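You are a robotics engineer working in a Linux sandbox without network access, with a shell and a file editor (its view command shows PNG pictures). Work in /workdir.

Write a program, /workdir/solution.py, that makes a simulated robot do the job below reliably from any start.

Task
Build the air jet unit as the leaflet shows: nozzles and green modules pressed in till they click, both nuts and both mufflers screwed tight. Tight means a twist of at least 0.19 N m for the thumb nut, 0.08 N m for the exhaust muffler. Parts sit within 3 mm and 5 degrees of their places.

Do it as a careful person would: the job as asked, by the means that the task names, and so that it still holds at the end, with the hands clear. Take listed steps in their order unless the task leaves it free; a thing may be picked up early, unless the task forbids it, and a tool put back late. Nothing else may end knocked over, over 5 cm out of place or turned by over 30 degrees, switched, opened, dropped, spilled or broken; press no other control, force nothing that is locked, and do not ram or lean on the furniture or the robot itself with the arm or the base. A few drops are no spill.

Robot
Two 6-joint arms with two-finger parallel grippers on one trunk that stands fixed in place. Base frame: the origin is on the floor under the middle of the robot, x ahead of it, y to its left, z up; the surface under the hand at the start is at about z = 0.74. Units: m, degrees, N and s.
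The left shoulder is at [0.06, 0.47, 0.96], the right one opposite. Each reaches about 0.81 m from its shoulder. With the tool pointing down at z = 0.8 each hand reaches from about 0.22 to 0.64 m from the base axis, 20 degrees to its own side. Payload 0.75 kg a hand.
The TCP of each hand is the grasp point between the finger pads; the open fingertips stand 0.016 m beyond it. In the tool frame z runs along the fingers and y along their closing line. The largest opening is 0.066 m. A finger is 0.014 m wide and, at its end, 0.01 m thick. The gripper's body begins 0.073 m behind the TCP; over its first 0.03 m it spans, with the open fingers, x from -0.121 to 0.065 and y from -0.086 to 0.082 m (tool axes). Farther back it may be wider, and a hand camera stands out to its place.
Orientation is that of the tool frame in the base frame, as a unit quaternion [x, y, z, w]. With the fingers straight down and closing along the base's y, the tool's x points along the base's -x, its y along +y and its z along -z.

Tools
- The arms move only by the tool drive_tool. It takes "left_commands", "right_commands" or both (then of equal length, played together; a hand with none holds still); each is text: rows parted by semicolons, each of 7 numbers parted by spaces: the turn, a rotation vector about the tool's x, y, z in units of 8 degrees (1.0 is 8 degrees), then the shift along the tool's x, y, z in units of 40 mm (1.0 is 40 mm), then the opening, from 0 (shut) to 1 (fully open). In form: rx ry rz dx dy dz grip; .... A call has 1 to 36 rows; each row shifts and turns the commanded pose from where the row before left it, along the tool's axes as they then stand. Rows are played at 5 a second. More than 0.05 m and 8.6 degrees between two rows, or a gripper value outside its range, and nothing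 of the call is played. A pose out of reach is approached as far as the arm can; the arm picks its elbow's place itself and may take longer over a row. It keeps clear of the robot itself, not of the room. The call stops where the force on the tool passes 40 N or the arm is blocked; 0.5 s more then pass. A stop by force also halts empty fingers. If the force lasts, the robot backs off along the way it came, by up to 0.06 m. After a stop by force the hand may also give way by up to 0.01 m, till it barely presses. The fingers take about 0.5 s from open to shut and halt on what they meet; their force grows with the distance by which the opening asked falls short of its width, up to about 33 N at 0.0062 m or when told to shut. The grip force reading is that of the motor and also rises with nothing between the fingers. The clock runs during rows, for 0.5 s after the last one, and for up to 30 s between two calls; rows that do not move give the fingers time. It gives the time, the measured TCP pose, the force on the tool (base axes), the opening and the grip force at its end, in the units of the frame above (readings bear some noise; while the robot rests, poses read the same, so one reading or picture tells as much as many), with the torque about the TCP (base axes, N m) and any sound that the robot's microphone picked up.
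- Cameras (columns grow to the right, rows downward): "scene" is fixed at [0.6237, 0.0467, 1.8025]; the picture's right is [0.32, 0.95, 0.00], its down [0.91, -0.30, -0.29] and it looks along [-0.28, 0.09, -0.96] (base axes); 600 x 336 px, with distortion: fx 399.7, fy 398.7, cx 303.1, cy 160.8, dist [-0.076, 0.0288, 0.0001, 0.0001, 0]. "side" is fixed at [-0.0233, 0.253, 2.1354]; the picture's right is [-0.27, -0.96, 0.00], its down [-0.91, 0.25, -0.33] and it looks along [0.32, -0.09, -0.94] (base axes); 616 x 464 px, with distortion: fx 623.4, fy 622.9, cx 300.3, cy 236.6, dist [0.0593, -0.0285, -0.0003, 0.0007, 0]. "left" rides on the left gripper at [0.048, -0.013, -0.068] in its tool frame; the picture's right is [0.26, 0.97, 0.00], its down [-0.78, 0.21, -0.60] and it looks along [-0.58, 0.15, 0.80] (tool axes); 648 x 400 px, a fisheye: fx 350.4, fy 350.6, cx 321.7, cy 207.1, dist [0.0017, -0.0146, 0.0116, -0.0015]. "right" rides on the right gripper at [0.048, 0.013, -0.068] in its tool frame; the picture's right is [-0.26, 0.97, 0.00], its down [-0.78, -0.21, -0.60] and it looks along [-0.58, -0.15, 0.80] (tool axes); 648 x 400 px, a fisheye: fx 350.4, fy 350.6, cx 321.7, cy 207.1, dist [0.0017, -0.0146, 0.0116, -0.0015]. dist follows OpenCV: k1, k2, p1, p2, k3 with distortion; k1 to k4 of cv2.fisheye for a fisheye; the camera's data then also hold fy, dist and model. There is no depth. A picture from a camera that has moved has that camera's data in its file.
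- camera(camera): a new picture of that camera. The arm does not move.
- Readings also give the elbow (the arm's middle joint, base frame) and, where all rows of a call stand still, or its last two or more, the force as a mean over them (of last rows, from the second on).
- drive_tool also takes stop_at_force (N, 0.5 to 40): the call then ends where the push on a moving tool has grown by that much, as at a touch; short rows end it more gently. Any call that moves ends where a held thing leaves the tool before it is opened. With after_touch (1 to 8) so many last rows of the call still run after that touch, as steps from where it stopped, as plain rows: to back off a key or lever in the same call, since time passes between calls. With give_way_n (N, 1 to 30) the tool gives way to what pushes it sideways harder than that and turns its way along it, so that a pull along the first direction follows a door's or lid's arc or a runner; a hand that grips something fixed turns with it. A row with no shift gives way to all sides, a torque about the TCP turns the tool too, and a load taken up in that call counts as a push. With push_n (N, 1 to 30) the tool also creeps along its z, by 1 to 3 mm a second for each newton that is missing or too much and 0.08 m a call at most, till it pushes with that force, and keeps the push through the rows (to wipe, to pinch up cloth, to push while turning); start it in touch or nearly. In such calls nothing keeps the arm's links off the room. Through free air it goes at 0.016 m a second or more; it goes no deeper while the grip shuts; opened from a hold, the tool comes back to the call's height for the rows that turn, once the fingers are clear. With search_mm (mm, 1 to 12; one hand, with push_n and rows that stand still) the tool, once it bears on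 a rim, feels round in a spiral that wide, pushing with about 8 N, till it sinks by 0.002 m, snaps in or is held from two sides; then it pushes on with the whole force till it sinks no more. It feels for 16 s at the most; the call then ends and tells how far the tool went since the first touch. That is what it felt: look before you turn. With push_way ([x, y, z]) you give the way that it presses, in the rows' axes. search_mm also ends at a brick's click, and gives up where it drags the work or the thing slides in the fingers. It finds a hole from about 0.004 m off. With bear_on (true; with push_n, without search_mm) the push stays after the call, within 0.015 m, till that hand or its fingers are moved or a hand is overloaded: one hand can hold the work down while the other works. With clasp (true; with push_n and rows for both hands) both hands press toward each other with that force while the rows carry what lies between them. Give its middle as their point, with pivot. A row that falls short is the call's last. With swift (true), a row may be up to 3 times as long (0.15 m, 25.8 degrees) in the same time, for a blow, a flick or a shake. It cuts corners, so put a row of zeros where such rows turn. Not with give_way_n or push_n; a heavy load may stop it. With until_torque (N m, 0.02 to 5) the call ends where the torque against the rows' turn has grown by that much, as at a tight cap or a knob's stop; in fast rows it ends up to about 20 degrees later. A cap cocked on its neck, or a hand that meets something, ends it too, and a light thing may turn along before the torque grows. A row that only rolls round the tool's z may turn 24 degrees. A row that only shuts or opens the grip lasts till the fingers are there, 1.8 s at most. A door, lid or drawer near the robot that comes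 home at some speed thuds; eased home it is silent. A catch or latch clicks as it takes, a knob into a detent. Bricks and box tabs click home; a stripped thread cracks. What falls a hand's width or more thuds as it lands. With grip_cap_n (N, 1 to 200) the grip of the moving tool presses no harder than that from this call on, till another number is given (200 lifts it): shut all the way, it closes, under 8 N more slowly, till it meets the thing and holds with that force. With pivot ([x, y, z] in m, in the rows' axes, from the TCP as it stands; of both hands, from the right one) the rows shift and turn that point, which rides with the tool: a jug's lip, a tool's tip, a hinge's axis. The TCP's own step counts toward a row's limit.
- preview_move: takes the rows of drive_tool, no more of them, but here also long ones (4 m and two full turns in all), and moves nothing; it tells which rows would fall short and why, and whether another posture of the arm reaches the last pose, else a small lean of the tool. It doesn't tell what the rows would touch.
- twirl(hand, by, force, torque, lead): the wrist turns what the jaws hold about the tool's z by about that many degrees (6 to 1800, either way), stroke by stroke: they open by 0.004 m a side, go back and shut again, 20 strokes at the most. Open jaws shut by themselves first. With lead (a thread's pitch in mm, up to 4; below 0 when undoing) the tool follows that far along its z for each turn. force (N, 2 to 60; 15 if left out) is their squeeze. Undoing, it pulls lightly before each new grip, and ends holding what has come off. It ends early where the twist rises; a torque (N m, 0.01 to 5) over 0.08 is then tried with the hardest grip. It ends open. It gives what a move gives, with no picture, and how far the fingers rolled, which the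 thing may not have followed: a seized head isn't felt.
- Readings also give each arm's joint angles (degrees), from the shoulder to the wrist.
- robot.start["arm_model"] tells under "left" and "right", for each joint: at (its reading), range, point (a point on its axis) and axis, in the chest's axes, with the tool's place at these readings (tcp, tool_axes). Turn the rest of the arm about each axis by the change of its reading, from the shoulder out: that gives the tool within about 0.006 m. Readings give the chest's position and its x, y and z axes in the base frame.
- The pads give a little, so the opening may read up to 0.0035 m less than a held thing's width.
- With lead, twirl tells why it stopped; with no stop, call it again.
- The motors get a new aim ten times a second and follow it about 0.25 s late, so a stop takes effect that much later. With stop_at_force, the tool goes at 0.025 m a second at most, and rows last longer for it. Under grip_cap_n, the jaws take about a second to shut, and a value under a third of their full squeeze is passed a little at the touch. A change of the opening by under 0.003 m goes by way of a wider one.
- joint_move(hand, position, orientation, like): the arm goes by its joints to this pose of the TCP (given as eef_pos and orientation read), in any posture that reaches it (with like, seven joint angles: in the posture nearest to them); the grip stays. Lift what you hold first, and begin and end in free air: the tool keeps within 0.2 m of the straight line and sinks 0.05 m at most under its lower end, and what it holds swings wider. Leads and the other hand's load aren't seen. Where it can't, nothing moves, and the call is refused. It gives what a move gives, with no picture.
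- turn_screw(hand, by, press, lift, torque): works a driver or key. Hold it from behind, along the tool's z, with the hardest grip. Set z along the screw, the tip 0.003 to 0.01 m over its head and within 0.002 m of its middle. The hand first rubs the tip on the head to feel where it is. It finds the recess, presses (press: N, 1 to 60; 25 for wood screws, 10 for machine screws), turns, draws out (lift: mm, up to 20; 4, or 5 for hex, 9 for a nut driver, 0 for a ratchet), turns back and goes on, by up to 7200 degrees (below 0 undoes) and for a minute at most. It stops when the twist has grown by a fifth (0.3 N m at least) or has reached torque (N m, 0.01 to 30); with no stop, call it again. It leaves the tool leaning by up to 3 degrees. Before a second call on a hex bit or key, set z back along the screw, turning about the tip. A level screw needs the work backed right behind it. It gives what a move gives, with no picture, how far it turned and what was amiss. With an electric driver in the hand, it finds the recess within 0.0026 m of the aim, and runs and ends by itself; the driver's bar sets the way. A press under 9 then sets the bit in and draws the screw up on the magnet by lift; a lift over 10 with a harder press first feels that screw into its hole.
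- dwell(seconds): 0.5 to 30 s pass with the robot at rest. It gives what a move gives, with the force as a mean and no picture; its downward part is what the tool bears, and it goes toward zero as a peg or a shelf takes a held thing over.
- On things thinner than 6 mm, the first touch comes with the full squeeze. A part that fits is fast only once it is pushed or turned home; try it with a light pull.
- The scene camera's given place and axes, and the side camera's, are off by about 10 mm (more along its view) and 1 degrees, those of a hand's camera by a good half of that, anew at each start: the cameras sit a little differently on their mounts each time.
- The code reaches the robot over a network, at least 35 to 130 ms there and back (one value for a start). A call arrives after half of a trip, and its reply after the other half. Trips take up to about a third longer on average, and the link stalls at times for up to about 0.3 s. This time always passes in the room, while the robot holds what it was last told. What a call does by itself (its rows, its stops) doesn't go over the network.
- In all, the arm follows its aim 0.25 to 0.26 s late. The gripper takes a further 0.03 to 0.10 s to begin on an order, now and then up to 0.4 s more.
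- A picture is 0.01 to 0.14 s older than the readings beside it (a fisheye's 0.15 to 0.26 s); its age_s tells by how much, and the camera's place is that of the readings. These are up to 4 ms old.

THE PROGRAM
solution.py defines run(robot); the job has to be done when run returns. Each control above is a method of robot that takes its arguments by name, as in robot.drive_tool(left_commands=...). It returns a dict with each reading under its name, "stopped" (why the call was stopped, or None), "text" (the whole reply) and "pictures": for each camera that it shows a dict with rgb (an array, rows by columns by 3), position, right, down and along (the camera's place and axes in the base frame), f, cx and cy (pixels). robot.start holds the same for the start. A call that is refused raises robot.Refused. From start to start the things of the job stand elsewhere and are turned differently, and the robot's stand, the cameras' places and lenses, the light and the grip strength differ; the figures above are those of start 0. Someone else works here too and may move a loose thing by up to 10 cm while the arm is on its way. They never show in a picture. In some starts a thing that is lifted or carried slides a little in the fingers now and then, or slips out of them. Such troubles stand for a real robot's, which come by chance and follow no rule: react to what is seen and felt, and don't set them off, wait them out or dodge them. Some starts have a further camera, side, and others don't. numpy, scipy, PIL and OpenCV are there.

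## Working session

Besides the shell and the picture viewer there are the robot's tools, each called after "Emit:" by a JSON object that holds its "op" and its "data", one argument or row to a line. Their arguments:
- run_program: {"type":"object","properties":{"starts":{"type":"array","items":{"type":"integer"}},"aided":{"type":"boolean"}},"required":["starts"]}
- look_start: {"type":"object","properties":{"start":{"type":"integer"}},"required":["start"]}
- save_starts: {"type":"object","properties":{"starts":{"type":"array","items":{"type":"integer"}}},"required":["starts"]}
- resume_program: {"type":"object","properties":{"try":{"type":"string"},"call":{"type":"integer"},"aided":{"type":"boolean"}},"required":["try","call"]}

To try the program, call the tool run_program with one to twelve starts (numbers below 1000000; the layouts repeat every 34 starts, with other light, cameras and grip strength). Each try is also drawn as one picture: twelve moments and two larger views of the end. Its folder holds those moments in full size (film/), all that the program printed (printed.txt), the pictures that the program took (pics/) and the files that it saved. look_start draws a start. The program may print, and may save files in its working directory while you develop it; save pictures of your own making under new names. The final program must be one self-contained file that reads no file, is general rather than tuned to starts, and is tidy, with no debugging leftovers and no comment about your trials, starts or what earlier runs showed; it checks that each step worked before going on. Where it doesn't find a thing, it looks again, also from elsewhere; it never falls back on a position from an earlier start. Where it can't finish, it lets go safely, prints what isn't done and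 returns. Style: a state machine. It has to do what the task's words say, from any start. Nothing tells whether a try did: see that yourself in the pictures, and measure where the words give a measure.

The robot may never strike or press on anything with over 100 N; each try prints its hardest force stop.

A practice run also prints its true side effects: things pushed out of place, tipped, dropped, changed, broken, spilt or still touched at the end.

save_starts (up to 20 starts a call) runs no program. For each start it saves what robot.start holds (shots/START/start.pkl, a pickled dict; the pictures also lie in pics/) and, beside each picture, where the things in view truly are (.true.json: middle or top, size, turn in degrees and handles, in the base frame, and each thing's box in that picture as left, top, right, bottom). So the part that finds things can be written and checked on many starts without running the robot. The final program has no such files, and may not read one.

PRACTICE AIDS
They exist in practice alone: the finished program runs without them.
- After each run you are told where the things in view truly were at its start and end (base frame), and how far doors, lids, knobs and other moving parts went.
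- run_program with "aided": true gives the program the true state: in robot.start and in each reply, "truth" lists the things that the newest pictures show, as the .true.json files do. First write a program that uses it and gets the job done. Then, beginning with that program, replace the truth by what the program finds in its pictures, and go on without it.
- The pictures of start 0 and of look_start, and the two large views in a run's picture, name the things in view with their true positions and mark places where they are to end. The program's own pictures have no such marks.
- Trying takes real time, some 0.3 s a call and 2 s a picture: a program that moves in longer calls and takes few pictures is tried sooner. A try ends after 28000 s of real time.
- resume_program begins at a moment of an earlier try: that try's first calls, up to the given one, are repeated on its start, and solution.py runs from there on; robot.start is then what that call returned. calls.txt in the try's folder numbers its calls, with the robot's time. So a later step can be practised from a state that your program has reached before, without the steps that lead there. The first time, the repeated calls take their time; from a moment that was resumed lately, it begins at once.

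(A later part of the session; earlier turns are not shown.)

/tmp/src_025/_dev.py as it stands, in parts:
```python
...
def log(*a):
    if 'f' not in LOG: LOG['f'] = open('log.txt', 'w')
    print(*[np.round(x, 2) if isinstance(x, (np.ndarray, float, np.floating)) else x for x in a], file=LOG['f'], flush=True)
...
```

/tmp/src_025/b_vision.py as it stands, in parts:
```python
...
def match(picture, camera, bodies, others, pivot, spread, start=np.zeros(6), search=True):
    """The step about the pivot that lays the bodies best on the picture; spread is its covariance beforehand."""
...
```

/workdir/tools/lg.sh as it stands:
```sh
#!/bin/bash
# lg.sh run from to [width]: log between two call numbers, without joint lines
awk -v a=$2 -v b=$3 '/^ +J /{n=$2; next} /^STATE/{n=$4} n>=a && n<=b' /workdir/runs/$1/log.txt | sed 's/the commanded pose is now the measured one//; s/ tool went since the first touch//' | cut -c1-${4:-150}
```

View /tmp/s.png

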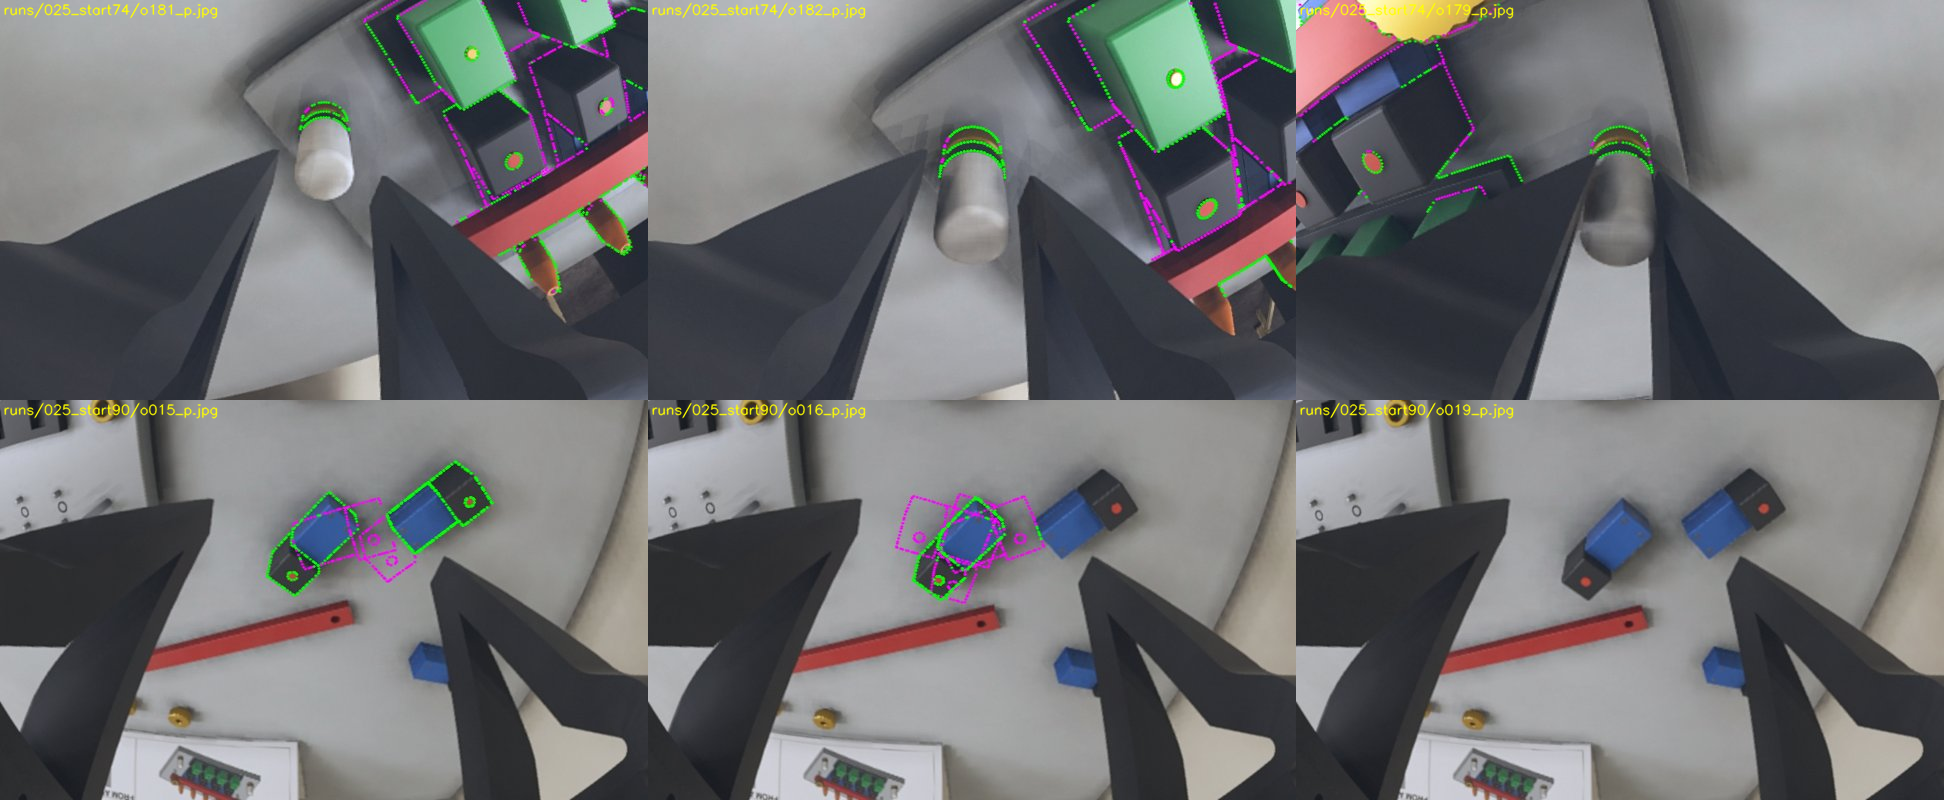

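```bash
cd /workdir; cat src/j_plan.py; cat src/c_kin.py
```

```text
from i_lost import *


# --------------------------------------------------------------- planning

TILTS = (0, 6, 12, 18, 24, 30, 36, 42, 48)
PICK_PLAY, DROP_PLAY = 14, 6
MARGINS = ((0, np.inf), (2, 8.0), (4, 1.0), (8, 0.3), (14, 0.1))
HOP = 1.0
BAR_SWING = 236 ** 2 / 12

Grasp = namedtuple("Grasp", "at across price")


def grasp_at(kind, hold, tilt):
    """The tool's pose in a part's frame, leaning about the closing line so as to reach farther."""
    x, y, yaw, across, price = hold
    lowest = 8 * math.cos(tilt) + 7 * abs(math.sin(tilt))
    at = spot(x, y, kind.tips + lowest, yaw) @ pose(turn=TOOL_DOWN @ about(1, -tilt)) @ spot(0, 0, -8)
    return Grasp(at, across, price)


def rolled_grasp(kind, hold, tilt, gap):
    """A grasp from the side or from below, with the fingertips a gap (mm) over what the part lies or stands on."""
    x, y, yaw, across, price = hold
    corners = apply(inv(spot(x, y, 0, yaw)), corners_of([Body(kind.solids, np.eye(4))])) / MM
    c, s = abs(math.cos(tilt)), abs(math.sin(tilt))
    depth = min(8, ((corners[:, 0] * np.sign(tilt)).max() - gap - 7 * c) / max(s, 0.01))
    clear = depth * c + 7 * s + gap
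    z = max(kind.solids, key=lambda solid: solid.radius).middle[2] / MM - (7 - depth) * s * math.cos(tilt)
    if c > 0.5:
        z = max(z, clear) if math.cos(tilt) > 0 else min(z, corners[:, 2].max() - clear)
    at = spot(x, y, z, yaw) @ pose(turn=TOOL_DOWN @ about(1, -tilt)) @ spot(0, 0, depth - TIP_Z)
    return Grasp(at, across, price + gap - 1.3)


def rolled_grasps(kind):
    angles = [(side * tilt, 1.3) for tilt in (40, 50, 70, 90, 110, 130, 140, 160, 180) for side in (1, -1)]
    return [rolled_grasp(kind, hold, tilt * DEG, gap) for hold in kind.holds for tilt, gap in angles + [(90, 3.5), (-90, 3.5)]]


def grasps_of(kind):
    return [grasp_at(kind, hold, tilt * DEG) for hold in kind.holds for tilt in TILTS]


def twins_of(kind):
    """The turns after which a part fits as before."""
    return np.array([spot(0, 0, 0, yaw) for yaw in range(0, 360, kind.turns or 15)])


def tilt_of(tool):
    return math.pi - lean_of(tool)


# The left gripper's underside, in its tool frame: the rail, the bracket behind it, the camera before it, and the wrist.
BODY_FACE = np.vstack([lattice((-21, 21), (-86, 86), -70, 14), lattice((33, 33), (-30, 30), -91, 14),
                       lattice((-96, -40), (-32, 32), -78, 16), lattice((35, 35), (-35, 35), -130, 14),
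                       *(lattice((x, x), (-32, 32), z, 16) for x, z in ((-108, -85), (-121, -97), (-121, -120))),
                       *(lattice((x, x), (-31, -3), z, 10) for x, z in ((33, -77), (44, -73), (55, -66), (67, -76)))]) * MM
BODY_RIM = np.array([(x, side * y, z) for x, y, low in ((-121, 40, -97), (-45, 86, -73), (45, 86, -73), (68, 30, -73))
                     for side in (-1, 1) for z in (low, low - 30)]) * MM
WRIST_RIM = lattice((-45, 45), (-45, 45), -215, 90) * MM


def hand_points(arm, opening):
    """Points on the fingers' skin and on the gripper's underside, for an opening in mm."""
    points = []
    for back in (0, 8, 16, 24, 34, 46, 60):
        half, thick = max(7, 5 + 0.34 * back), max(10, 2 + 0.48 * back)
        ring = lattice((-half, half), (opening / 2, opening / 2 + thick), TIP_Z - back, 14)
        points += [ring, ring * [1, -1, 1]]
    return np.vstack([np.vstack(points) * MM, BODY_FACE * [1, arm.side, 1]])


def spread_out(poses, points):
    """Each of the points in each of the poses."""
    poses = poses.astype(np.float32)
    return (poses[:, :3, :3] @ points.T.astype(np.float32) + poses[:, :3, 3:]).transpose(0, 2, 1)


class Room:
    """What stands in the hands' way: the known things as a map of heights, and the edge of the bare bench."""

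    def __init__(self, bodies, airspace):
        self.airspace = airspace.ravel()
        top = np.full(BENCH_SHAPE, TABLE, np.float32)
        for corners in sorted((apply(at, s.corners) for solids, at in bodies for s in solids), key=lambda c: c[:, 2].max()):
            cv2.fillConvexPoly(top, convex_patch(corners), float(corners[:, 2].max() + MM), shift=4)
        self.tops = [(cv2.dilate(top, disc(margin * MM)).ravel(), price) for margin, price in MARGINS]
        self.ceiling = top.max()

    def crowding(self, poses, points):
        """The price of bringing these points so near the known things, for each pose."""
        spread = spread_out(poses, points)
        which, low = np.nonzero(spread[..., 2] < self.ceiling)
        spread = spread[which, low]
        cells, price = cell_of(spread), np.zeros(len(poses))
        for top, dearness in self.tops:
            price[np.unique(which[top[cells] > spread[:, 2]])] += dearness
        return price

    def standing(self, kind, poses):
        """The price of a part's standing in each of these poses."""
        corners = corners_of([Body(kind.solids, np.eye(4))]) / MM
        low, high = corners.min(0), corners.max(0)
        points = np.vstack([lattice(*zip(low[:2] - 2, high[:2] + 2), z, 8) for z in np.linspace(low[2], high[2], 3)]) * MM
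        return self.crowding(pose(UP * 3.5 * MM) @ poses, points) + 10 * ramp(self.overhang(poses, points), 0, 0.03)

    def overhang(self, poses, points=BODY_RIM):
        """How far the gripper stands out beyond the bare bench; the leaflet behind it leans away."""
        rim = spread_out(poses, points)
        rim[..., 0] -= 0.25 * (rim[..., 2] - TABLE)
        return -self.airspace[cell_of(rim)].min(1)

    def price(self, arm, poses, opening):
        """How awkward each of these tool poses is for an arm; inf where it can't be taken."""
        span = span_of(arm.shoulder, poses)
        price = np.full(len(poses), np.inf)
        near = np.flatnonzero((span < 0.597) & (poses[:, 2, 2] < -math.cos(56 * DEG)) & (np.abs(poses[:, 2, 1]) < 0.42))
        q = inverse(arm.shoulder, poses[near]) - arm.offsets()
        elbow_out = np.sin(q[:, 1]) * np.sin(q[:, 0]) * arm.side * UPPER_ARM[2] * (q[:, 1] < 0)
        q = np.abs(q) / DEG
        able = ((q[:, 1:5] < (69.7, 84, 70, 120)).all(1) & (q[:, 4] > 14) & (q[:, 5] < np.minimum(166, 172 - q[:, 3]))
                & (elbow_out < 0.085) & (self.overhang(poses[near], WRIST_RIM) < np.maximum(self.overhang(poses[near]), 0)))
        near, q = near[able], q[able]
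        rim = spread_out(poses[near], BODY_RIM)
        price[near] = (0.5 * ramp(span[near], 0.58, 0.597) ** 2 + 0.1 * (q[:, 5] / 180) ** 2 + 0.3 * ramp(q[:, 4], 30, 14)
                       + 7 * ramp(q[:, 1], 66, 69.7) ** 2
                       + self.crowding(poses[near], hand_points(arm, opening))
                       + (np.maximum(self.overhang(poses[near]) + 0.02, 0) / 0.03) ** 2
                       + 3 * ramp(rim[..., 0].min(1), 0.22, 0.17))
        for failed in arm.failed_at:
            price += 2.0 * (np.abs(poses - failed)[:, :3].max(1) < (0.3, 0.3, 0.07, 0.015)).all(1)
        return price


class Route:
    """The cheapest way for a part into its seat: directly, or set down and taken anew on the way.

    A part that has toppled is rolled upright by quarter turns, with the hand leaning to one side and then to the other.
    """

    def __init__(self, arms, room, kind, seat, places, toppled=False):
        self.arms, self.room, self.kind, self.seat = arms, room, kind, seat
        self.grasps, self.twins = grasps_of(kind), twins_of(kind)
        stands = [place @ spot(0, 0, 0, yaw) for place in places for yaw in range(0, kind.turns or 1, 15)]
        if toppled:
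            self.grasps += rolled_grasps(kind)
            lying = [spot(0, 0, 0, yaw) @ rest for rest in lying_rests(kind) for yaw in range(0, 360, 30)]
            stands += [place @ rest for place in places[::3] if place[2, 3] < TABLE + MM for rest in lying]
        stands = np.array(stands).reshape(-1, 4, 4)
        self.stands = stands[room.standing(kind, stands) < 0.35]
        self.direct = {arm: np.array([self.seating(arm, grasp).min() for grasp in self.grasps]) for arm in arms}
        self.onward, self.from_stand = self.direct, None

    def prices(self, arm, places, grasp, play):
        """The price of a grasp on a part at each of these places, for each of its twins."""
        poses = (places[:, None] @ (self.twins @ grasp.at)).reshape(-1, 4, 4)
        price = self.room.price(arm, poses, min(grasp.across + play, FULL_OPENING / MM))
        price += 0.25 * (np.arccos(np.clip(-poses[:, 2, 2], -1, 1)) / (30 * DEG)) ** 2 + (poses[:, 2, 1] / 0.15) ** 2
        return price.reshape(len(places), -1) + grasp.price

    def seating(self, arm, grasp):
        """Seating wants an upright hand, and rather the one that knows the manifold."""
        let_go_at = self.seat @ spot(0, 0, 0 if self.kind.fastening == "click" else min(self.kind.entry, 6))
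        return (self.prices(arm, let_go_at[None], grasp, DROP_PLAY)[0] + 2 * grasp.price
                + (tilt_of(grasp.at) / (18 * DEG)) ** 2 + (0.7 if arm is not self.arms[0] else 0))

    def allow_stands(self):
        """Works out what it costs to go on from each stand, and so with each grasp."""
        at_stand = {arm: np.array([self.prices(arm, self.stands, grasp, PICK_PLAY).min(1) for grasp in self.grasps])
                    for arm in self.arms}
        for _ in range(5):
            self.from_stand = HOP + np.min([(at_stand[arm] + self.onward[arm][:, None]).min(0) for arm in self.arms], axis=0)
            self.onward = {arm: np.minimum(self.direct[arm], (at_stand[arm] + self.from_stand).min(1)) for arm in self.arms}

    def pick(self, place):
        """The best way to take the part from a place: price, arm, grasp, and the twin turn that it is taken by."""
        taking = {arm: np.array([self.prices(arm, place[None], grasp, PICK_PLAY)[0] for grasp in self.grasps])
                  for arm in self.arms}

        def best():
            totals = [(taking[arm] + self.onward[arm][:, None], arm) for arm in self.arms]
            total, arm = min(totals, key=lambda pair: pair[0].min())
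            k, twin = np.unravel_index(total.argmin(), total.shape)
            return total.min(), arm, self.grasps[k], self.twins[twin]

        if best()[0] > HOP and self.from_stand is None and len(self.stands):
            self.allow_stands()
        return best()

    def drop(self, arm, grasp, aside=False):
        """Where to bring the part with the grasp that it is held by: price, place, and whether that is its seat."""
        price = self.seating(arm, grasp) + (np.inf if aside else 0)
        choice = (price.min(), self.seat @ self.twins[price.argmin()], True)
        if choice[0] > HOP and len(self.stands):
            if self.from_stand is None:
                self.allow_stands()
            price = self.prices(arm, self.stands, grasp, DROP_PLAY) + self.from_stand[:, None]
            k, twin = np.unravel_index(price.argmin(), price.shape)
            if price.min() < choice[0]:
                choice = (price.min(), self.stands[k] @ self.twins[twin], False)
        return choice


Haul = namedtuple("Haul", "price arm opening start end leaves")


def reaching_hands(arm, point, turns):
    """Tool poses that lean out toward a point, each with the lowest edge of its fingertips at the origin."""
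    out = point - arm.shoulder
    return np.array([flat(yaw=math.atan2(out[1], out[0]) + turn * DEG) @ pose(turn=TOOL_DOWN @ about(1, -tilt * DEG)) @ spot(-7, 0, -TIP_Z)
                     for tilt in (*TILTS[2:], 54) for turn in turns])


def best_haul(arm, route, opening, starts, price, pull, passes):
    """The best of some starts for a straight pull, during which the part passes through some poses."""
    price = price + route.room.standing(route.kind, np.array(passes)).sum()
    for share in (0.5, 1):
        price = price + route.room.price(arm, pose(pull * share) @ starts, opening)
    k = price.argmin()
    onward = route.pick(passes[-1])[0] if price[k] < np.inf else 0
    return Haul(HOP + price[k] + onward, arm, opening, starts[k], shifted(starts[k], pull), passes[-1])


def rakes(arm, route, lies):
    """Ways of drawing a far bar nearer by one end, with shut fingers set behind it; it swings about its far part."""
    bar = Room([Body(BAR.solids, lies)], route.room.airspace)
    at = flat(*apply(lies, middle_of(BAR))[:2], TABLE, math.atan2(lies[1, 0], lies[0, 0]))
    near, side = np.sign(apply(inv(at), arm.shoulder)[:2])
    hands = reaching_hands(arm, at[:3, 3], (-30, -15, 0, 15, 30))
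    for x, behind in itertools.product(near * np.array([60, 90, 104]), (26, 32, 42)):
        starts, pivot = pose(apply(at, (x * MM, -side * behind * MM, 3 * MM))) @ hands, -BAR_SWING / x
        price = bar.crowding(starts, hand_points(arm, 0)) + route.room.price(arm, starts, 0) + 0.5 * (abs(x) > 100)
        for pull in (30, 50, 70, 90) if price.min() < np.inf else ():
            swung = [at @ spot(pivot, 0, 0, share * side * math.atan(pull / (x - pivot)) / DEG) @ spot(-pivot, 0, 0) for share in (0.5, 1)]
            yield best_haul(arm, route, 0, starts, price, at[:3, 1] * side * (behind + pull - 16) * MM, swung)


def tugs(arm, route, lies):
    """Ways of pinching a far part with the very fingertips, however it lies, and dragging it nearer."""
    part, size = Room([Body(route.kind.solids, lies)], route.room.airspace), max(solid.radius for solid in route.kind.solids)
    hands, ways = reaching_hands(arm, lies[:3, 3], range(-60, 61, 10)), []
    for solid in [solid for solid in route.kind.solids if solid.radius > 0.7 * size]:
        middle, widths = apply(lies, solid.middle), np.ptp(apply(lies, solid.corners) @ hands[:, :3, 1].T, axis=0)
        tips = hands[:, :3, 3] + hands[:, :3, 2] * TIP_Z * MM
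        for depth, opening in itertools.product((6, 0), (42, 54, 66)):
            starts = hands.copy()
            starts[:, :2, 3] += middle[:2] - tips[:, :2] + unit(hands[:, :2, 2]) * depth * MM
            starts[:, 2, 3] += np.maximum(middle[2] - tips[:, 2], TABLE + 3 * MM)
            price = part.crowding(starts, hand_points(arm, opening)) + route.room.price(arm, starts, opening)
            ways.append((opening, starts, price + (widths - widths.min()) / (8 * MM) + 2.5 - depth / 4))
    opening, starts, price = min(ways, key=lambda way: way[2].min())
    inward = unit((arm.shoulder - lies[:3, 3]) * [1, 1, 0])
    for turn, length in itertools.product((0, -35, 35, -70, 70), (0.03, 0.06, 0.09)) if price.min() < np.inf else ():
        pull = about(2, turn * DEG) @ inward * length
        yield best_haul(arm, route, opening, starts, price, pull, [shifted(lies, pull * share) for share in (0.5, 1)])


Strokes = namedtuple("Strokes", "arm grasp first last")


def arcs(arm, room, seat, grasp):
    """The stretches of clockwise turn about a seat, in degrees, through which an arm can keep a grasp."""
    turns = np.arange(0, 720, 5)
    poses = np.array([seat @ spot(0, 0, 0, -turn) @ grasp.at for turn in turns])
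    able = np.r_[False, room.price(arm, poses, grasp.across + 10) < 6, False]
    ends = np.flatnonzero(np.diff(able)).reshape(-1, 2)
    return [(turns[first], turns[last - 1]) for first, last in ends]


def plan_strokes(arms, room, kind, seat):
    """The way of working a threaded part with the longest strokes; an upright hand need only roll."""
    plans = [((last - first) * (0.9 if arm is not arms[0] else 1) / (1 + (tilt > 0) + tilt / 20), Strokes(arm, grasp, first, last))
             for tilt, grasp in zip(TILTS, grasps_of(kind)) for arm in arms for first, last in arcs(arm, room, seat, grasp)
             if last - first >= 30]
    if not plans:
        raise Setback("no hand can turn the " + kind.name)
    return max(plans, key=lambda plan: plan[0])[1]
from b_vision import *


# ------------------------------------------------------------- kinematics

SIDES = {"left": 1, "right": -1}
UPPER_ARM = np.array([0.0595, 0.0, 0.3])
FOREARM, WRIST_TO_TCP = 0.3, 0.1997
LONGEST = 0.601
TOOL_DOWN = np.diag([-1.0, 1.0, -1.0])
FLANGE = np.array([[0.0, 0.0, 1.0], [0.0, 1.0, 0.0], [-1.0, 0.0, 0.0]])


def about(axis, angle):
    return spin(np.eye(3)[axis] * angle)


def forward(shoulder, q):
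    """The tool's pose for six joint angles, each counted right-handed along the arm."""
    R = about(2, q[0]) @ about(1, q[1])
    elbow = shoulder + R @ UPPER_ARM
    R = R @ about(1, q[2])
    wrist = elbow + R[:, 0] * FOREARM
    R = R @ about(0, q[3]) @ about(1, q[4]) @ about(0, q[5]) @ FLANGE
    return pose(wrist + R[:, 2] * WRIST_TO_TCP, R)


def wrist_of(T):
    return T[..., :3, 3] - T[..., :3, 2] * WRIST_TO_TCP


def span_of(shoulder, T):
    """The wrist's distance from the shoulder."""
    return np.linalg.norm(wrist_of(T) - shoulder, axis=-1)


def inverse(shoulder, T):
    """The elbow-up joint angles for a tool pose, or for an array of them."""
    x, y, z = np.moveaxis(wrist_of(T) - shoulder, -1, 0)
    span, upper, crank = span_of(shoulder, T), norm(UPPER_ARM), math.atan2(UPPER_ARM[2], UPPER_ARM[0])
    lift = np.arccos(np.clip((upper ** 2 + span ** 2 - FOREARM ** 2) / (2 * upper * span), -1, 1))
    bend = np.arccos(np.clip((span ** 2 - upper ** 2 - FOREARM ** 2) / (2 * upper * FOREARM), -1, 1))
    q0, q1, q2 = np.arctan2(y, x), crank - lift - np.arctan2(z, np.hypot(x, y)), bend - crank
    c, s, level, down = np.cos(q0), np.sin(q0), np.cos(q1 + q2), np.sin(q1 + q2)
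    forearm = np.stack([c * level, s * level, -down, -s, c, 0 * c, c * down, s * down, level], -1)
    W = forearm.reshape(*c.shape, 3, 3) @ T[..., :3, :3] @ FLANGE.T
    return np.stack([q0, q1, q2, np.arctan2(W[..., 1, 0], -W[..., 2, 0]), np.arccos(np.clip(W[..., 0, 0], -1, 1)),
                     np.arctan2(W[..., 0, 1], W[..., 0, 2])], -1)


def within_reach(shoulder, T):
    """The pose, drawn toward the shoulder as far as it has to be."""
    out = wrist_of(T) - shoulder
    spare = math.sqrt(max(LONGEST ** 2 - out[2] ** 2, 0.01)) - norm(out[:2])
    return shifted(T, unit(out * [1, 1, 0]) * min(spare, 0))


def lean_and_roll(shoulder, T):
    """A tool's attitude in the arm's plane: its lean from straight down, and its roll."""
    out = T[:3, 3] - shoulder
    R = about(2, -math.atan2(out[1], out[0])) @ T[:3, :3] @ TOOL_DOWN
    lean = unit(np.cross(UP, R[:, 2])) * lean_of(R)
    return np.r_[lean[:2], yaw_of(spin(-lean) @ R)]


def glide(shoulder, a, b, share):
    """A pose on the straight way from a to b, bent round the shoulder and clear of the wrist's end stop."""
    out = a[:3, 3] + (b[:3, 3] - a[:3, 3]) * share - shoulder
    out[:2] = unit(out[:2]) * max(norm(out[:2]), min(0.3, *(norm((T[:3, 3] - shoulder)[:2]) for T in (a, b))))
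    x, y, roll = lean_and_roll(shoulder, a) * (1 - share) + lean_and_roll(shoulder, b) * share
    return pose(shoulder + out, about(2, math.atan2(out[1], out[0])) @ spin([x, y, 0]) @ about(2, roll) @ TOOL_DOWN)


def row(step, grip):
    return " ".join("%.5f" % v for v in [*step[3:] / (8 * DEG), *step[:3] / 0.04, grip])
```

```bash
cd /workdir; tools/lg.sh 025_start95 1136 1260 140 | grep -v "obs man\|lower\|settled\|load \|pic " | head -90
```

```text
   aligned [-0.74 -0.12  0.59  0.87  0.82 -0.24]
STATE sink call 1143 t 1884.8 fit muffler
   sunk [ 0.84  0.52  1.38 -0.1  -0.93  0.27]
STATE start_thread call 1146 t 1887.4 fit muffler
STATE release call 1147 t 1891.0 fit muffler
STATE review call 1149 t 1894.2 fit muffler
SETBACK call 1150 review the manifold is not where it was
STATE recover call 1150 t 1894.2 fit muffler
STATE search call 1151 t 1897.1 fit muffler
   sighted manifold 0.59 0.51 0.18 185.0
found manifold [515.26 177.  ] -176.69
STATE choose call 1154 t 1904.5 fit muffler
STATE search call 1154 t 1904.5 fit muffler
   sighted muffler 1.0 0.64 0.23 0.0
   sighted muffler 1.0 0.4 0.21 0.0
   sighted muffler 0.71 0.76 0.17 0.0
   sighted muffler 0.7 0.76 0.19 0.0
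   obs muffler 0.28 7 [9.09 3.37 0.71] [-0.02 -0.07  0.24]
   obs muffler 0.18 5 [22.02 16.08  1.49] [-0.04 -0.15  0.32]
   obs muffler 0.22 6 [21.31  3.7   1.67] [-0.06 -0.17 -0.07]
   obs muffler 0.24 6 [20.99 12.28  1.43] [-0.04 -0.14 -0.04]
   obs muffler 0.12 3 [21.74  7.48  1.66] [-0.06 -0.16  0.16]
   sighted muffler 0.91 0.55 -0.28 0.0
   sighted muffler 0.85 0.44 -0.37 0.0
   obs muffler 0.44 8 [ 1.77 -3.96  0.33] [ 0.   -0.03  0.05]
   obs muffler 0.12 3 [ -0.16 -10.25   0.03] [-0.   -0.   -0.06]
   obs muffler 0.36 9 [-9.93 -7.11 -0.96] [-0.01  0.11 -0.02]
   sighted muffler 0.81 0.45 -0.37 0.0
   sighted muffler 0.8 0.5 -0.37 0.0
   obs muffler 0.32 8 [19.12 -0.15  0.93] [ 0.02 -0.12  0.15]
   obs muffler 0.32 7 [-6.23 -6.97 -0.45] [-0.02  0.05  0.05]
   obs muffler 0.19 4 [-4.26 -1.14 -0.34] [-0.01  0.04  0.1 ]
   obs muffler 0.08 2 [ 0.45 -3.49 -0.02] [-0.  0. -0.]
   obs muffler 0.08 2 [ 0.99 14.28  0.21] [ 0.02 -0.03  0.04]
   sighted muffler 0.8 0.41 -0.09 0.0
   sighted muffler 0.77 0.51 -0.37 0.0
   sighted muffler 0.93 0.52 -0.28 0.0
   sighted muffler 0.81 0.5 -0.37 0.0
   obs muffler 0.04 1 [10.41  9.81  0.97] [ 0.02 -0.11 -0.03]
   obs muffler 0.0 0 [ 1.86 16.78  0.  ] [0. 0. 0.]
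   obs muffler 0.04 1 [ 5.72 12.84  0.63] [ 0.02 -0.07 -0.02]
   obs muffler 0.28 7 [-3.38 -7.04 -0.27] [-0.01  0.03 -0.01]
   obs muffler 0.08 2 [ 2.15 17.45  0.41] [ 0.02 -0.05 -0.03]
   detour [-0.   -0.    0.   -0.    0.   -0.   -0.01 -0.02 -0.02 -0.02 -0.03 -0.04 -0.06]
   sighted muffler 0.86 0.55 -0.38 0.0
   sighted muffler 0.85 0.4 -0.09 0.0
   obs muffler 0.07 1 [-2.21  1.32 -0.01] [0.   0.   0.01]
   obs muffler 0.0 0 [14.99  6.59  0.82] [ 0.08 -0.08  0.04]
   obs muffler 0.18 5 [-4.01 -1.21 -0.21] [-0.02  0.02  0.14]
   obs muffler 0.13 4 [ 3.78 -0.5   0.13] [ 0.01 -0.01  0.2 ]
   obs muffler 0.0 0 [-19.61   6.59  -0.06] [-0.    0.04  0.17]
   sighted muffler 0.9 0.6 -0.36 0.0
   sighted muffler 0.89 0.59 -0.32 0.0
   obs muffler 0.22 5 [-4.81  5.18  0.01] [0.01 0.   0.  ]
   obs muffler 0.29 6 [-22.    -2.46  -0.21] [-0.03  0.05  0.17]
   obs muffler 0.0 0 [-10.98 -18.82   0.  ] [0. 0. 0.]
   obs muffler 0.0 0 [20.38 20.38  0.  ] [0. 0. 0.]
   obs muffler 0.0 0 [  8.5 -15.3   0. ] [0. 0. 0.]
   sighted muffler 0.85 0.53 -0.02 0.0
   sighted muffler 0.82 0.24 -0.01 0.0
   sighted muffler 0.91 0.54 0.07 0.0
   sighted muffler 0.9 0.65 0.24 0.0
   obs muffler 0.0 0 [-7.84  7.84  0.  ] [0. 0. 0.]
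   obs muffler 0.2 4 [22.59  5.54  2.18] [-0.09 -0.2  -0.04]
   obs muffler 0.0 0 [ 0. -0.  0.] [0. 0. 0.]
   obs muffler 0.0 0 [-17.34  20.49   0.  ] [0. 0. 0.]
   obs muffler 0.0 0 [0. 0. 0.] [ 0. -0.  0.]
   sighted muffler 1.0 0.64 0.23 0.0
   sighted muffler 0.76 0.82 0.21 0.0
   obs muffler 0.0 0 [ 0. -0.  0.] [ 0. -0.  0.]
   obs muffler 0.0 0 [-6.85 20.56  0.  ] [0. 0. 0.]
   obs muffler 0.0 0 [-0.  0. -0.] [0. 0. 0.]
   obs muffler 0.08 2 [22.74 11.91  1.88] [-0.07 -0.18  0.16]
   obs muffler 0.22 5 [21.26 12.99  1.69] [-0.06 -0.16 -0.07]
   sighted muffler 0.94 0.8 0.16 0.0
   sighted muffler 0.92 0.54 0.07 0.0
   obs muffler 0.0 0 [15.69  9.42  0.  ] [0. 0. 0.]
   obs muffler 0.3 6 [16.11 -7.2   1.96] [-0.09 -0.17 -0.02]
   obs muffler 0.0 0 [-20.52  20.52   0.  ] [0. 0. 0.]
   obs muffler 0.0 0 [-0.  0.  0.] [0. 0. 0.]
   obs muffler 0.0 0 [ 0. -0.  0.] [-0. -0. -0.]
   sighted muffler 0.93 0.67 0.22 0.0
   sighted muffler 0.91 0.4 0.21 0.0
   sighted muffler 0.95 0.55 0.08 0.0
   sighted muffler 0.93 0.64 0.22 0.0
   obs muffler 0.0 0 [0. 0. 0.] [0. 0. 0.]
   obs muffler 0.19 4 [20.5   2.94  1.88] [-0.07 -0.18  0.06]
   obs muffler 0.04 1 [ 0.73 -0.72  0.09] [-0.   -0.01 -0.01]
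   obs muffler 0.13 3 [21.92  6.69  1.82] [-0.06 -0.18  0.15]
   obs muffler 0.05 1 [ 0.59 -1.19  0.08] [-0.   -0.01 -0.  ]
```

```bash
cd /workdir; for r in runs/025_start* runs/022_start*; do python3 - $r <<'E'
import sys,re,numpy as np
L=open(sys.argv[1]+'/log.txt').read().split('\n')
st='';v=[]
for l in L:
    if l.startswith('STATE'): st=l.split()[1]
    m=re.match(r'   obs (manifold|tray) (\S+) (\d+)',l)
    if m and st not in('survey','search','calibrate','retrieve'): v.append((float(m[2]),int(m[3])))
v=np.array(v); print(sys.argv[1],len(v),np.percentile(v[:,0],[0,2,10,50]).round(2),[tuple(x) for x in v[v[:,0]<0.5].tolist()][:8])
E
done; tools/lg.sh 025_start79 895 925 140 | grep -v "lower\|settled"
```

```text
runs/025_start100 101 [0.64 0.67 0.72 0.88] []
runs/025_start68 98 [0.7  0.73 0.8  0.88] []
runs/025_start69 93 [0.51 0.65 0.77 0.89] []
runs/025_start74 120 [0.45 0.46 0.47 0.78] [(0.45, 257.0), (0.45, 258.0), (0.47, 279.0), (0.47, 277.0), (0.48, 269.0), (0.48, 271.0), (0.47, 267.0), (0.47, 266.0)]
runs/025_start79 137 [0.43 0.45 0.47 0.7 ] [(0.48, 397.0), (0.48, 399.0), (0.47, 390.0), (0.48, 390.0), (0.47, 398.0), (0.47, 398.0), (0.46, 377.0), (0.45, 372.0)]
runs/025_start80 102 [0.54 0.61 0.71 0.85] []
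runs/025_start83 102 [0.54 0.6  0.66 0.82] []
runs/025_start85 107 [0.54 0.6  0.72 0.87] []
runs/025_start86 126 [0.02 0.47 0.62 0.85] [(0.48, 313.0), (0.47, 296.0), (0.47, 298.0), (0.49, 298.0), (0.48, 293.0), (0.48, 290.0), (0.49, 292.0), (0.46, 280.0)]
runs/025_start90 28 [0.58 0.59 0.64 0.82] []
runs/025_start95 94 [0.48 0.52 0.66 0.83] [(0.49, 145.0), (0.48, 143.0)]
runs/025_start97 106 [0.59 0.62 0.72 0.85] []
runs/022_start29 45 [0.62 0.63 0.65 0.82] []
runs/022_start45 108 [0.52 0.55 0.67 0.82] []
runs/022_start46 33 [0.7  0.71 0.75 0.87] []
runs/022_start49 95 [0.6  0.62 0.7  0.87] []
runs/022_start50 98 [0.58 0.59 0.65 0.78] []
runs/022_start52 56 [0.5  0.52 0.68 0.76] []
runs/022_start54 105 [0.53 0.62 0.69 0.83] []
runs/022_start55 100 [0.5  0.59 0.71 0.86] []
runs/022_start57 104 [0.61 0.65 0.72 0.86] []
runs/022_start58 96 [0.56 0.65 0.68 0.84] []
runs/022_start61 50 [0.7  0.7  0.73 0.9 ] []
runs/022_start66 113 [0.61 0.66 0.69 0.84] []
STATE grip call 895 t 1617.8 fit module
   shut 18.8 32.8 [-1.9  0.7  1.9]
STATE lift call 898 t 1622.4 fit module
   pic 142 call 900 left
   load module 0.97 72 [-0.03  0.03 -0.82] [ 0.23 -0.96 -0.29] 
STATE carry call 900 t 1624.7 fit module
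   drop 0.41 [496.31  93.32 762.9 ] True
STATE align call 900 t 1624.7 fit module
   pic 143 call 903 left
   obs manifold 0.56 487 [0.59 0.24 0.09] [ 0.01 -0.13 -0.1 ]
   load module 0.8 59 [-0.25  0.14 -1.  ] [0.15 0.5  0.07] 
   pic 144 call 908 left
   obs manifold 0.48 397 [ 0.63 -0.14  0.39] [-0.05 -0.09 -0.04]
   obs manifold 0.48 399 [ 0.65 -0.13  0.38] [-0.06 -0.06 -0.04]
SETBACK call 908 align the manifold is not where it was
STATE recover call 908 t 1636.7 fit module
STATE release call 908 t 1636.7 fit module
STATE review call 910 t 1640.9 fit module
   pic 145 call 911 left
   obs manifold 0.65 600 [0.56 0.26 0.42] [-0.04 -0.16  0.01]
   part module 0.11 11 [0.35 0.11 0.2 ] [-0.33  0.89  0.26]
   part module 0.12 13 [-0.08  0.1  -0.08] [-0.31  0.08  0.26]
   part module 0.11 13 [-0.69  0.12 -0.19] [-0.38 -0.35  0.47]
   pic 146 call 914 left
   pic 147 call 915 left
   obs manifold 0.81 852 [-1.13 -0.87  0.05] [ 0.05  0.   -0.07]
   part module 0.08 7 [0.6  0.79 2.27] [-1.55  0.95 -0.1 ]
   part module 0.16 13 [0.04 0.58 0.66] [-1.34  0.01  0.05]
   part module 0.12 10 [-0.71  0.21 -1.32] [-0.66 -0.94  0.15]
   pic 148 call 918 left
   pic 149 call 919 left
   obs manifold 0.72 733 [ 1.44 -0.06 -0.12] [-0.01 -0.07 -0.12]
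   part module 0.11 19 [-1.1   0.03  0.01] [-0.02 -0.48  0.64]
   part module 0.2 20 [-1.05  0.07  0.03] [-0.12 -0.42  0.6 ]
   part module 0.12 24 [-0.78  0.17  0.92] [-0.18 -0.55  0.54]
SETBACK call 919 review the module is not in its seat
STATE recover call 919 t 1654.2 fit module
STATE search call 920 t 1656.3 fit module
   pic 150 call 923 left
   sighted manifold 0.64 0.47 0.14 5.0
   sighted manifold 0.4 0.48 0.18 180.0
   obs manifold 0.86 754 [-0.17  0.23 -0.26] [ 0.16 -0.04  0.07]
   obs manifold 0.87 782 [-1.27  0.97 -0.27] [ 0.15 -0.05 -2.3 ]
   obs manifold 0.37 362 [-11.75   1.15  -0.67] [0.02 0.08 2.64]
   obs manifold 0.87 782 [-1.27  0.97 -0.27] [ 0.15 -0.05 -2.3 ]
found manifold [472.74 145.02] 2.72
STATE retrieve call 923 t 1660.7 fit module
   pic 151 call 925 left
   obs manifold 0.75 691 [0.36 0.39 0.64] [ 0.1 -0.   0. ]
```

```bash
cd /workdir; tools/lg.sh 025_start86 590 640 140 | grep -v "lower\|settled\|   turn" | head -70; tools/lg.sh 025_start86 1003 1024 140 | grep -v "lower\|   turn"
```

```text
   shut 24.7 33.2 [-3.3  4.2  1.2]
   stroke 325 0.05 turns 3.61 height 2.19
   shut 24.5 33.5 [ 1.1 -0.3  0.4]
   stroke 325 0.08 turns 4.51 height 1.29
   shut 24.3 33.5 [-2.7  3.   0.5]
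   stroke 325 0.08 turns 5.42 height 0.38
   shut 24.5 33.1 [0.4 0.4 1.3]
   STOP left [-2.9  2.2  0.5] stopped in row 6 (left hand): the torque grew by the amount asked; 
   stroke 121.86 0.42 turns 5.76 height 0.04
   pic 118 call 621 left
   obs manifold 0.83 752 [-0.59  0.11 -0.39] [ 0.19 -0.03  0.08]
   part nut 0.97 96 [ 0.   -0.1  -0.93] [-0.03  0.27 -0.25]
STATE choose call 621 t 1161.5 tighten nut
STATE screw call 621 t 1161.5 tighten nut
   strokes left 0.0 135 465
   pic 119 call 624 left
   obs manifold 0.66 442 [-0.05 -0.89  0.39] [-0.14 -0.29 -0.09]
   pic 120 call 626 left
   obs manifold 0.48 313 [ 0.04 -0.87 -0.42] [-0.29 -0.3  -0.18]
   obs manifold 0.5 327 [-0.22 -0.98 -0.77] [-0.11 -0.25  0.01]
SETBACK call 626 screw the manifold is not where it was
STATE recover call 626 t 1170.5 tighten nut
STATE search call 627 t 1173.3 tighten nut
   pic 121 call 630 left
   sighted manifold 0.67 0.41 0.15 270.0
   sighted manifold 0.36 0.44 0.14 90.0
   obs manifold 0.88 885 [-0.99 -0.22 -0.43] [-0.04 -0.04 -0.07]
   obs manifold 0.86 867 [-3.43 -0.81 -0.48] [-0.02 -0.02  1.43]
   obs manifold 0.4 363 [-3.43  6.41 -0.71] [0.07 0.09 1.51]
   obs manifold 0.88 885 [-0.99 -0.22 -0.43] [-0.04 -0.04 -0.07]
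found manifold [404.65 150.18] -88.59
STATE choose call 630 t 1180.9 tighten nut
STATE screw call 630 t 1180.9 tighten nut
   strokes left 0.0 135 465
   pic 122 call 633 left
   obs manifold 0.62 408 [ 1.3  -0.6   0.54] [-0.12 -0.35  0.05]
   pic 123 call 635 left
   obs manifold 0.47 296 [ 0.36 -0.26 -0.39] [-0.12 -0.2  -0.07]
   obs manifold 0.47 298 [ 0.3  -0.29 -0.5 ] [-0.08 -0.2  -0.04]
SETBACK call 635 screw the manifold is not where it was
STATE recover call 635 t 1195.7 tighten nut
STATE search call 636 t 1198.7 tighten nut
   pic 124 call 639 left
   sighted manifold 0.68 0.41 0.15 270.0
   sighted manifold 0.37 0.44 0.14 90.0
   obs manifold 0.87 868 [-0.07  0.37 -0.55] [-0.01 -0.01 -0.1 ]
   obs manifold 0.87 859 [-3.23 -0.59 -0.56] [-0.03 -0.02  1.33]
   obs manifold 0.39 368 [-3.16  6.59 -0.96] [0.1  0.1  1.44]
   obs manifold 0.87 868 [-0.07  0.37 -0.55] [-0.01 -0.01 -0.1 ]
found manifold [404.94 150.25] -88.67
STATE choose call 639 t 1206.2 tighten nut
STATE screw call 639 t 1206.2 tighten nut
   strokes left 0.0 135 465
   stroke 330.0 0.24 turns 3.66 height 0
   settled 1 [-0.17  0.56 -0.94] [ 0.06  0.14 -0.08]
   shut 0.0 9.3 [ 0.8 -0.1  0.4]
SETBACK call 1014 screw the fingers did not get the muffler
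STATE recover call 1014 t 1838.3 tighten muffler
STATE choose call 1016 t 1841.9 tighten muffler
STATE screw call 1016 t 1841.9 tighten muffler
   strokes left 0.0 160 490
   pic 190 call 1018 left
   obs manifold 0.02 10 [-2.1  -1.6  -0.95] [ 0.05  0.11 -0.24]
   obs manifold 0.94 354 [-13.33  11.27  -1.37] [-0.03 -0.07 -7.28]
   STOP left [-0.9 -0.2 -1.3] stopped in row 5 (left hand): the force on the tool changed by as much as was asked; the commanded pose now li
SETBACK call 1020 screw the left hand was stopped on its way
STATE recover call 1020 t 1849.4 tighten muffler
STATE choose call 1021 t 1851.6 tighten muffler
STATE screw call 1021 t 1851.6 tighten muffler
   strokes left 0.0 155 485
   pic 191 call 1023 left
   obs manifold 0.93 466 [-0.47  0.62 -1.6 ] [ 0.13 -0.11 -0.05]
   pic 192 call 1025 left
   obs manifold 0.8 292 [ 0.22  0.07 -0.15] [-0.14 -0.03 -0.09]
   settled 0 [-0.59 -0.53 -1.12] [-0.18 -0.05  0.35]
```

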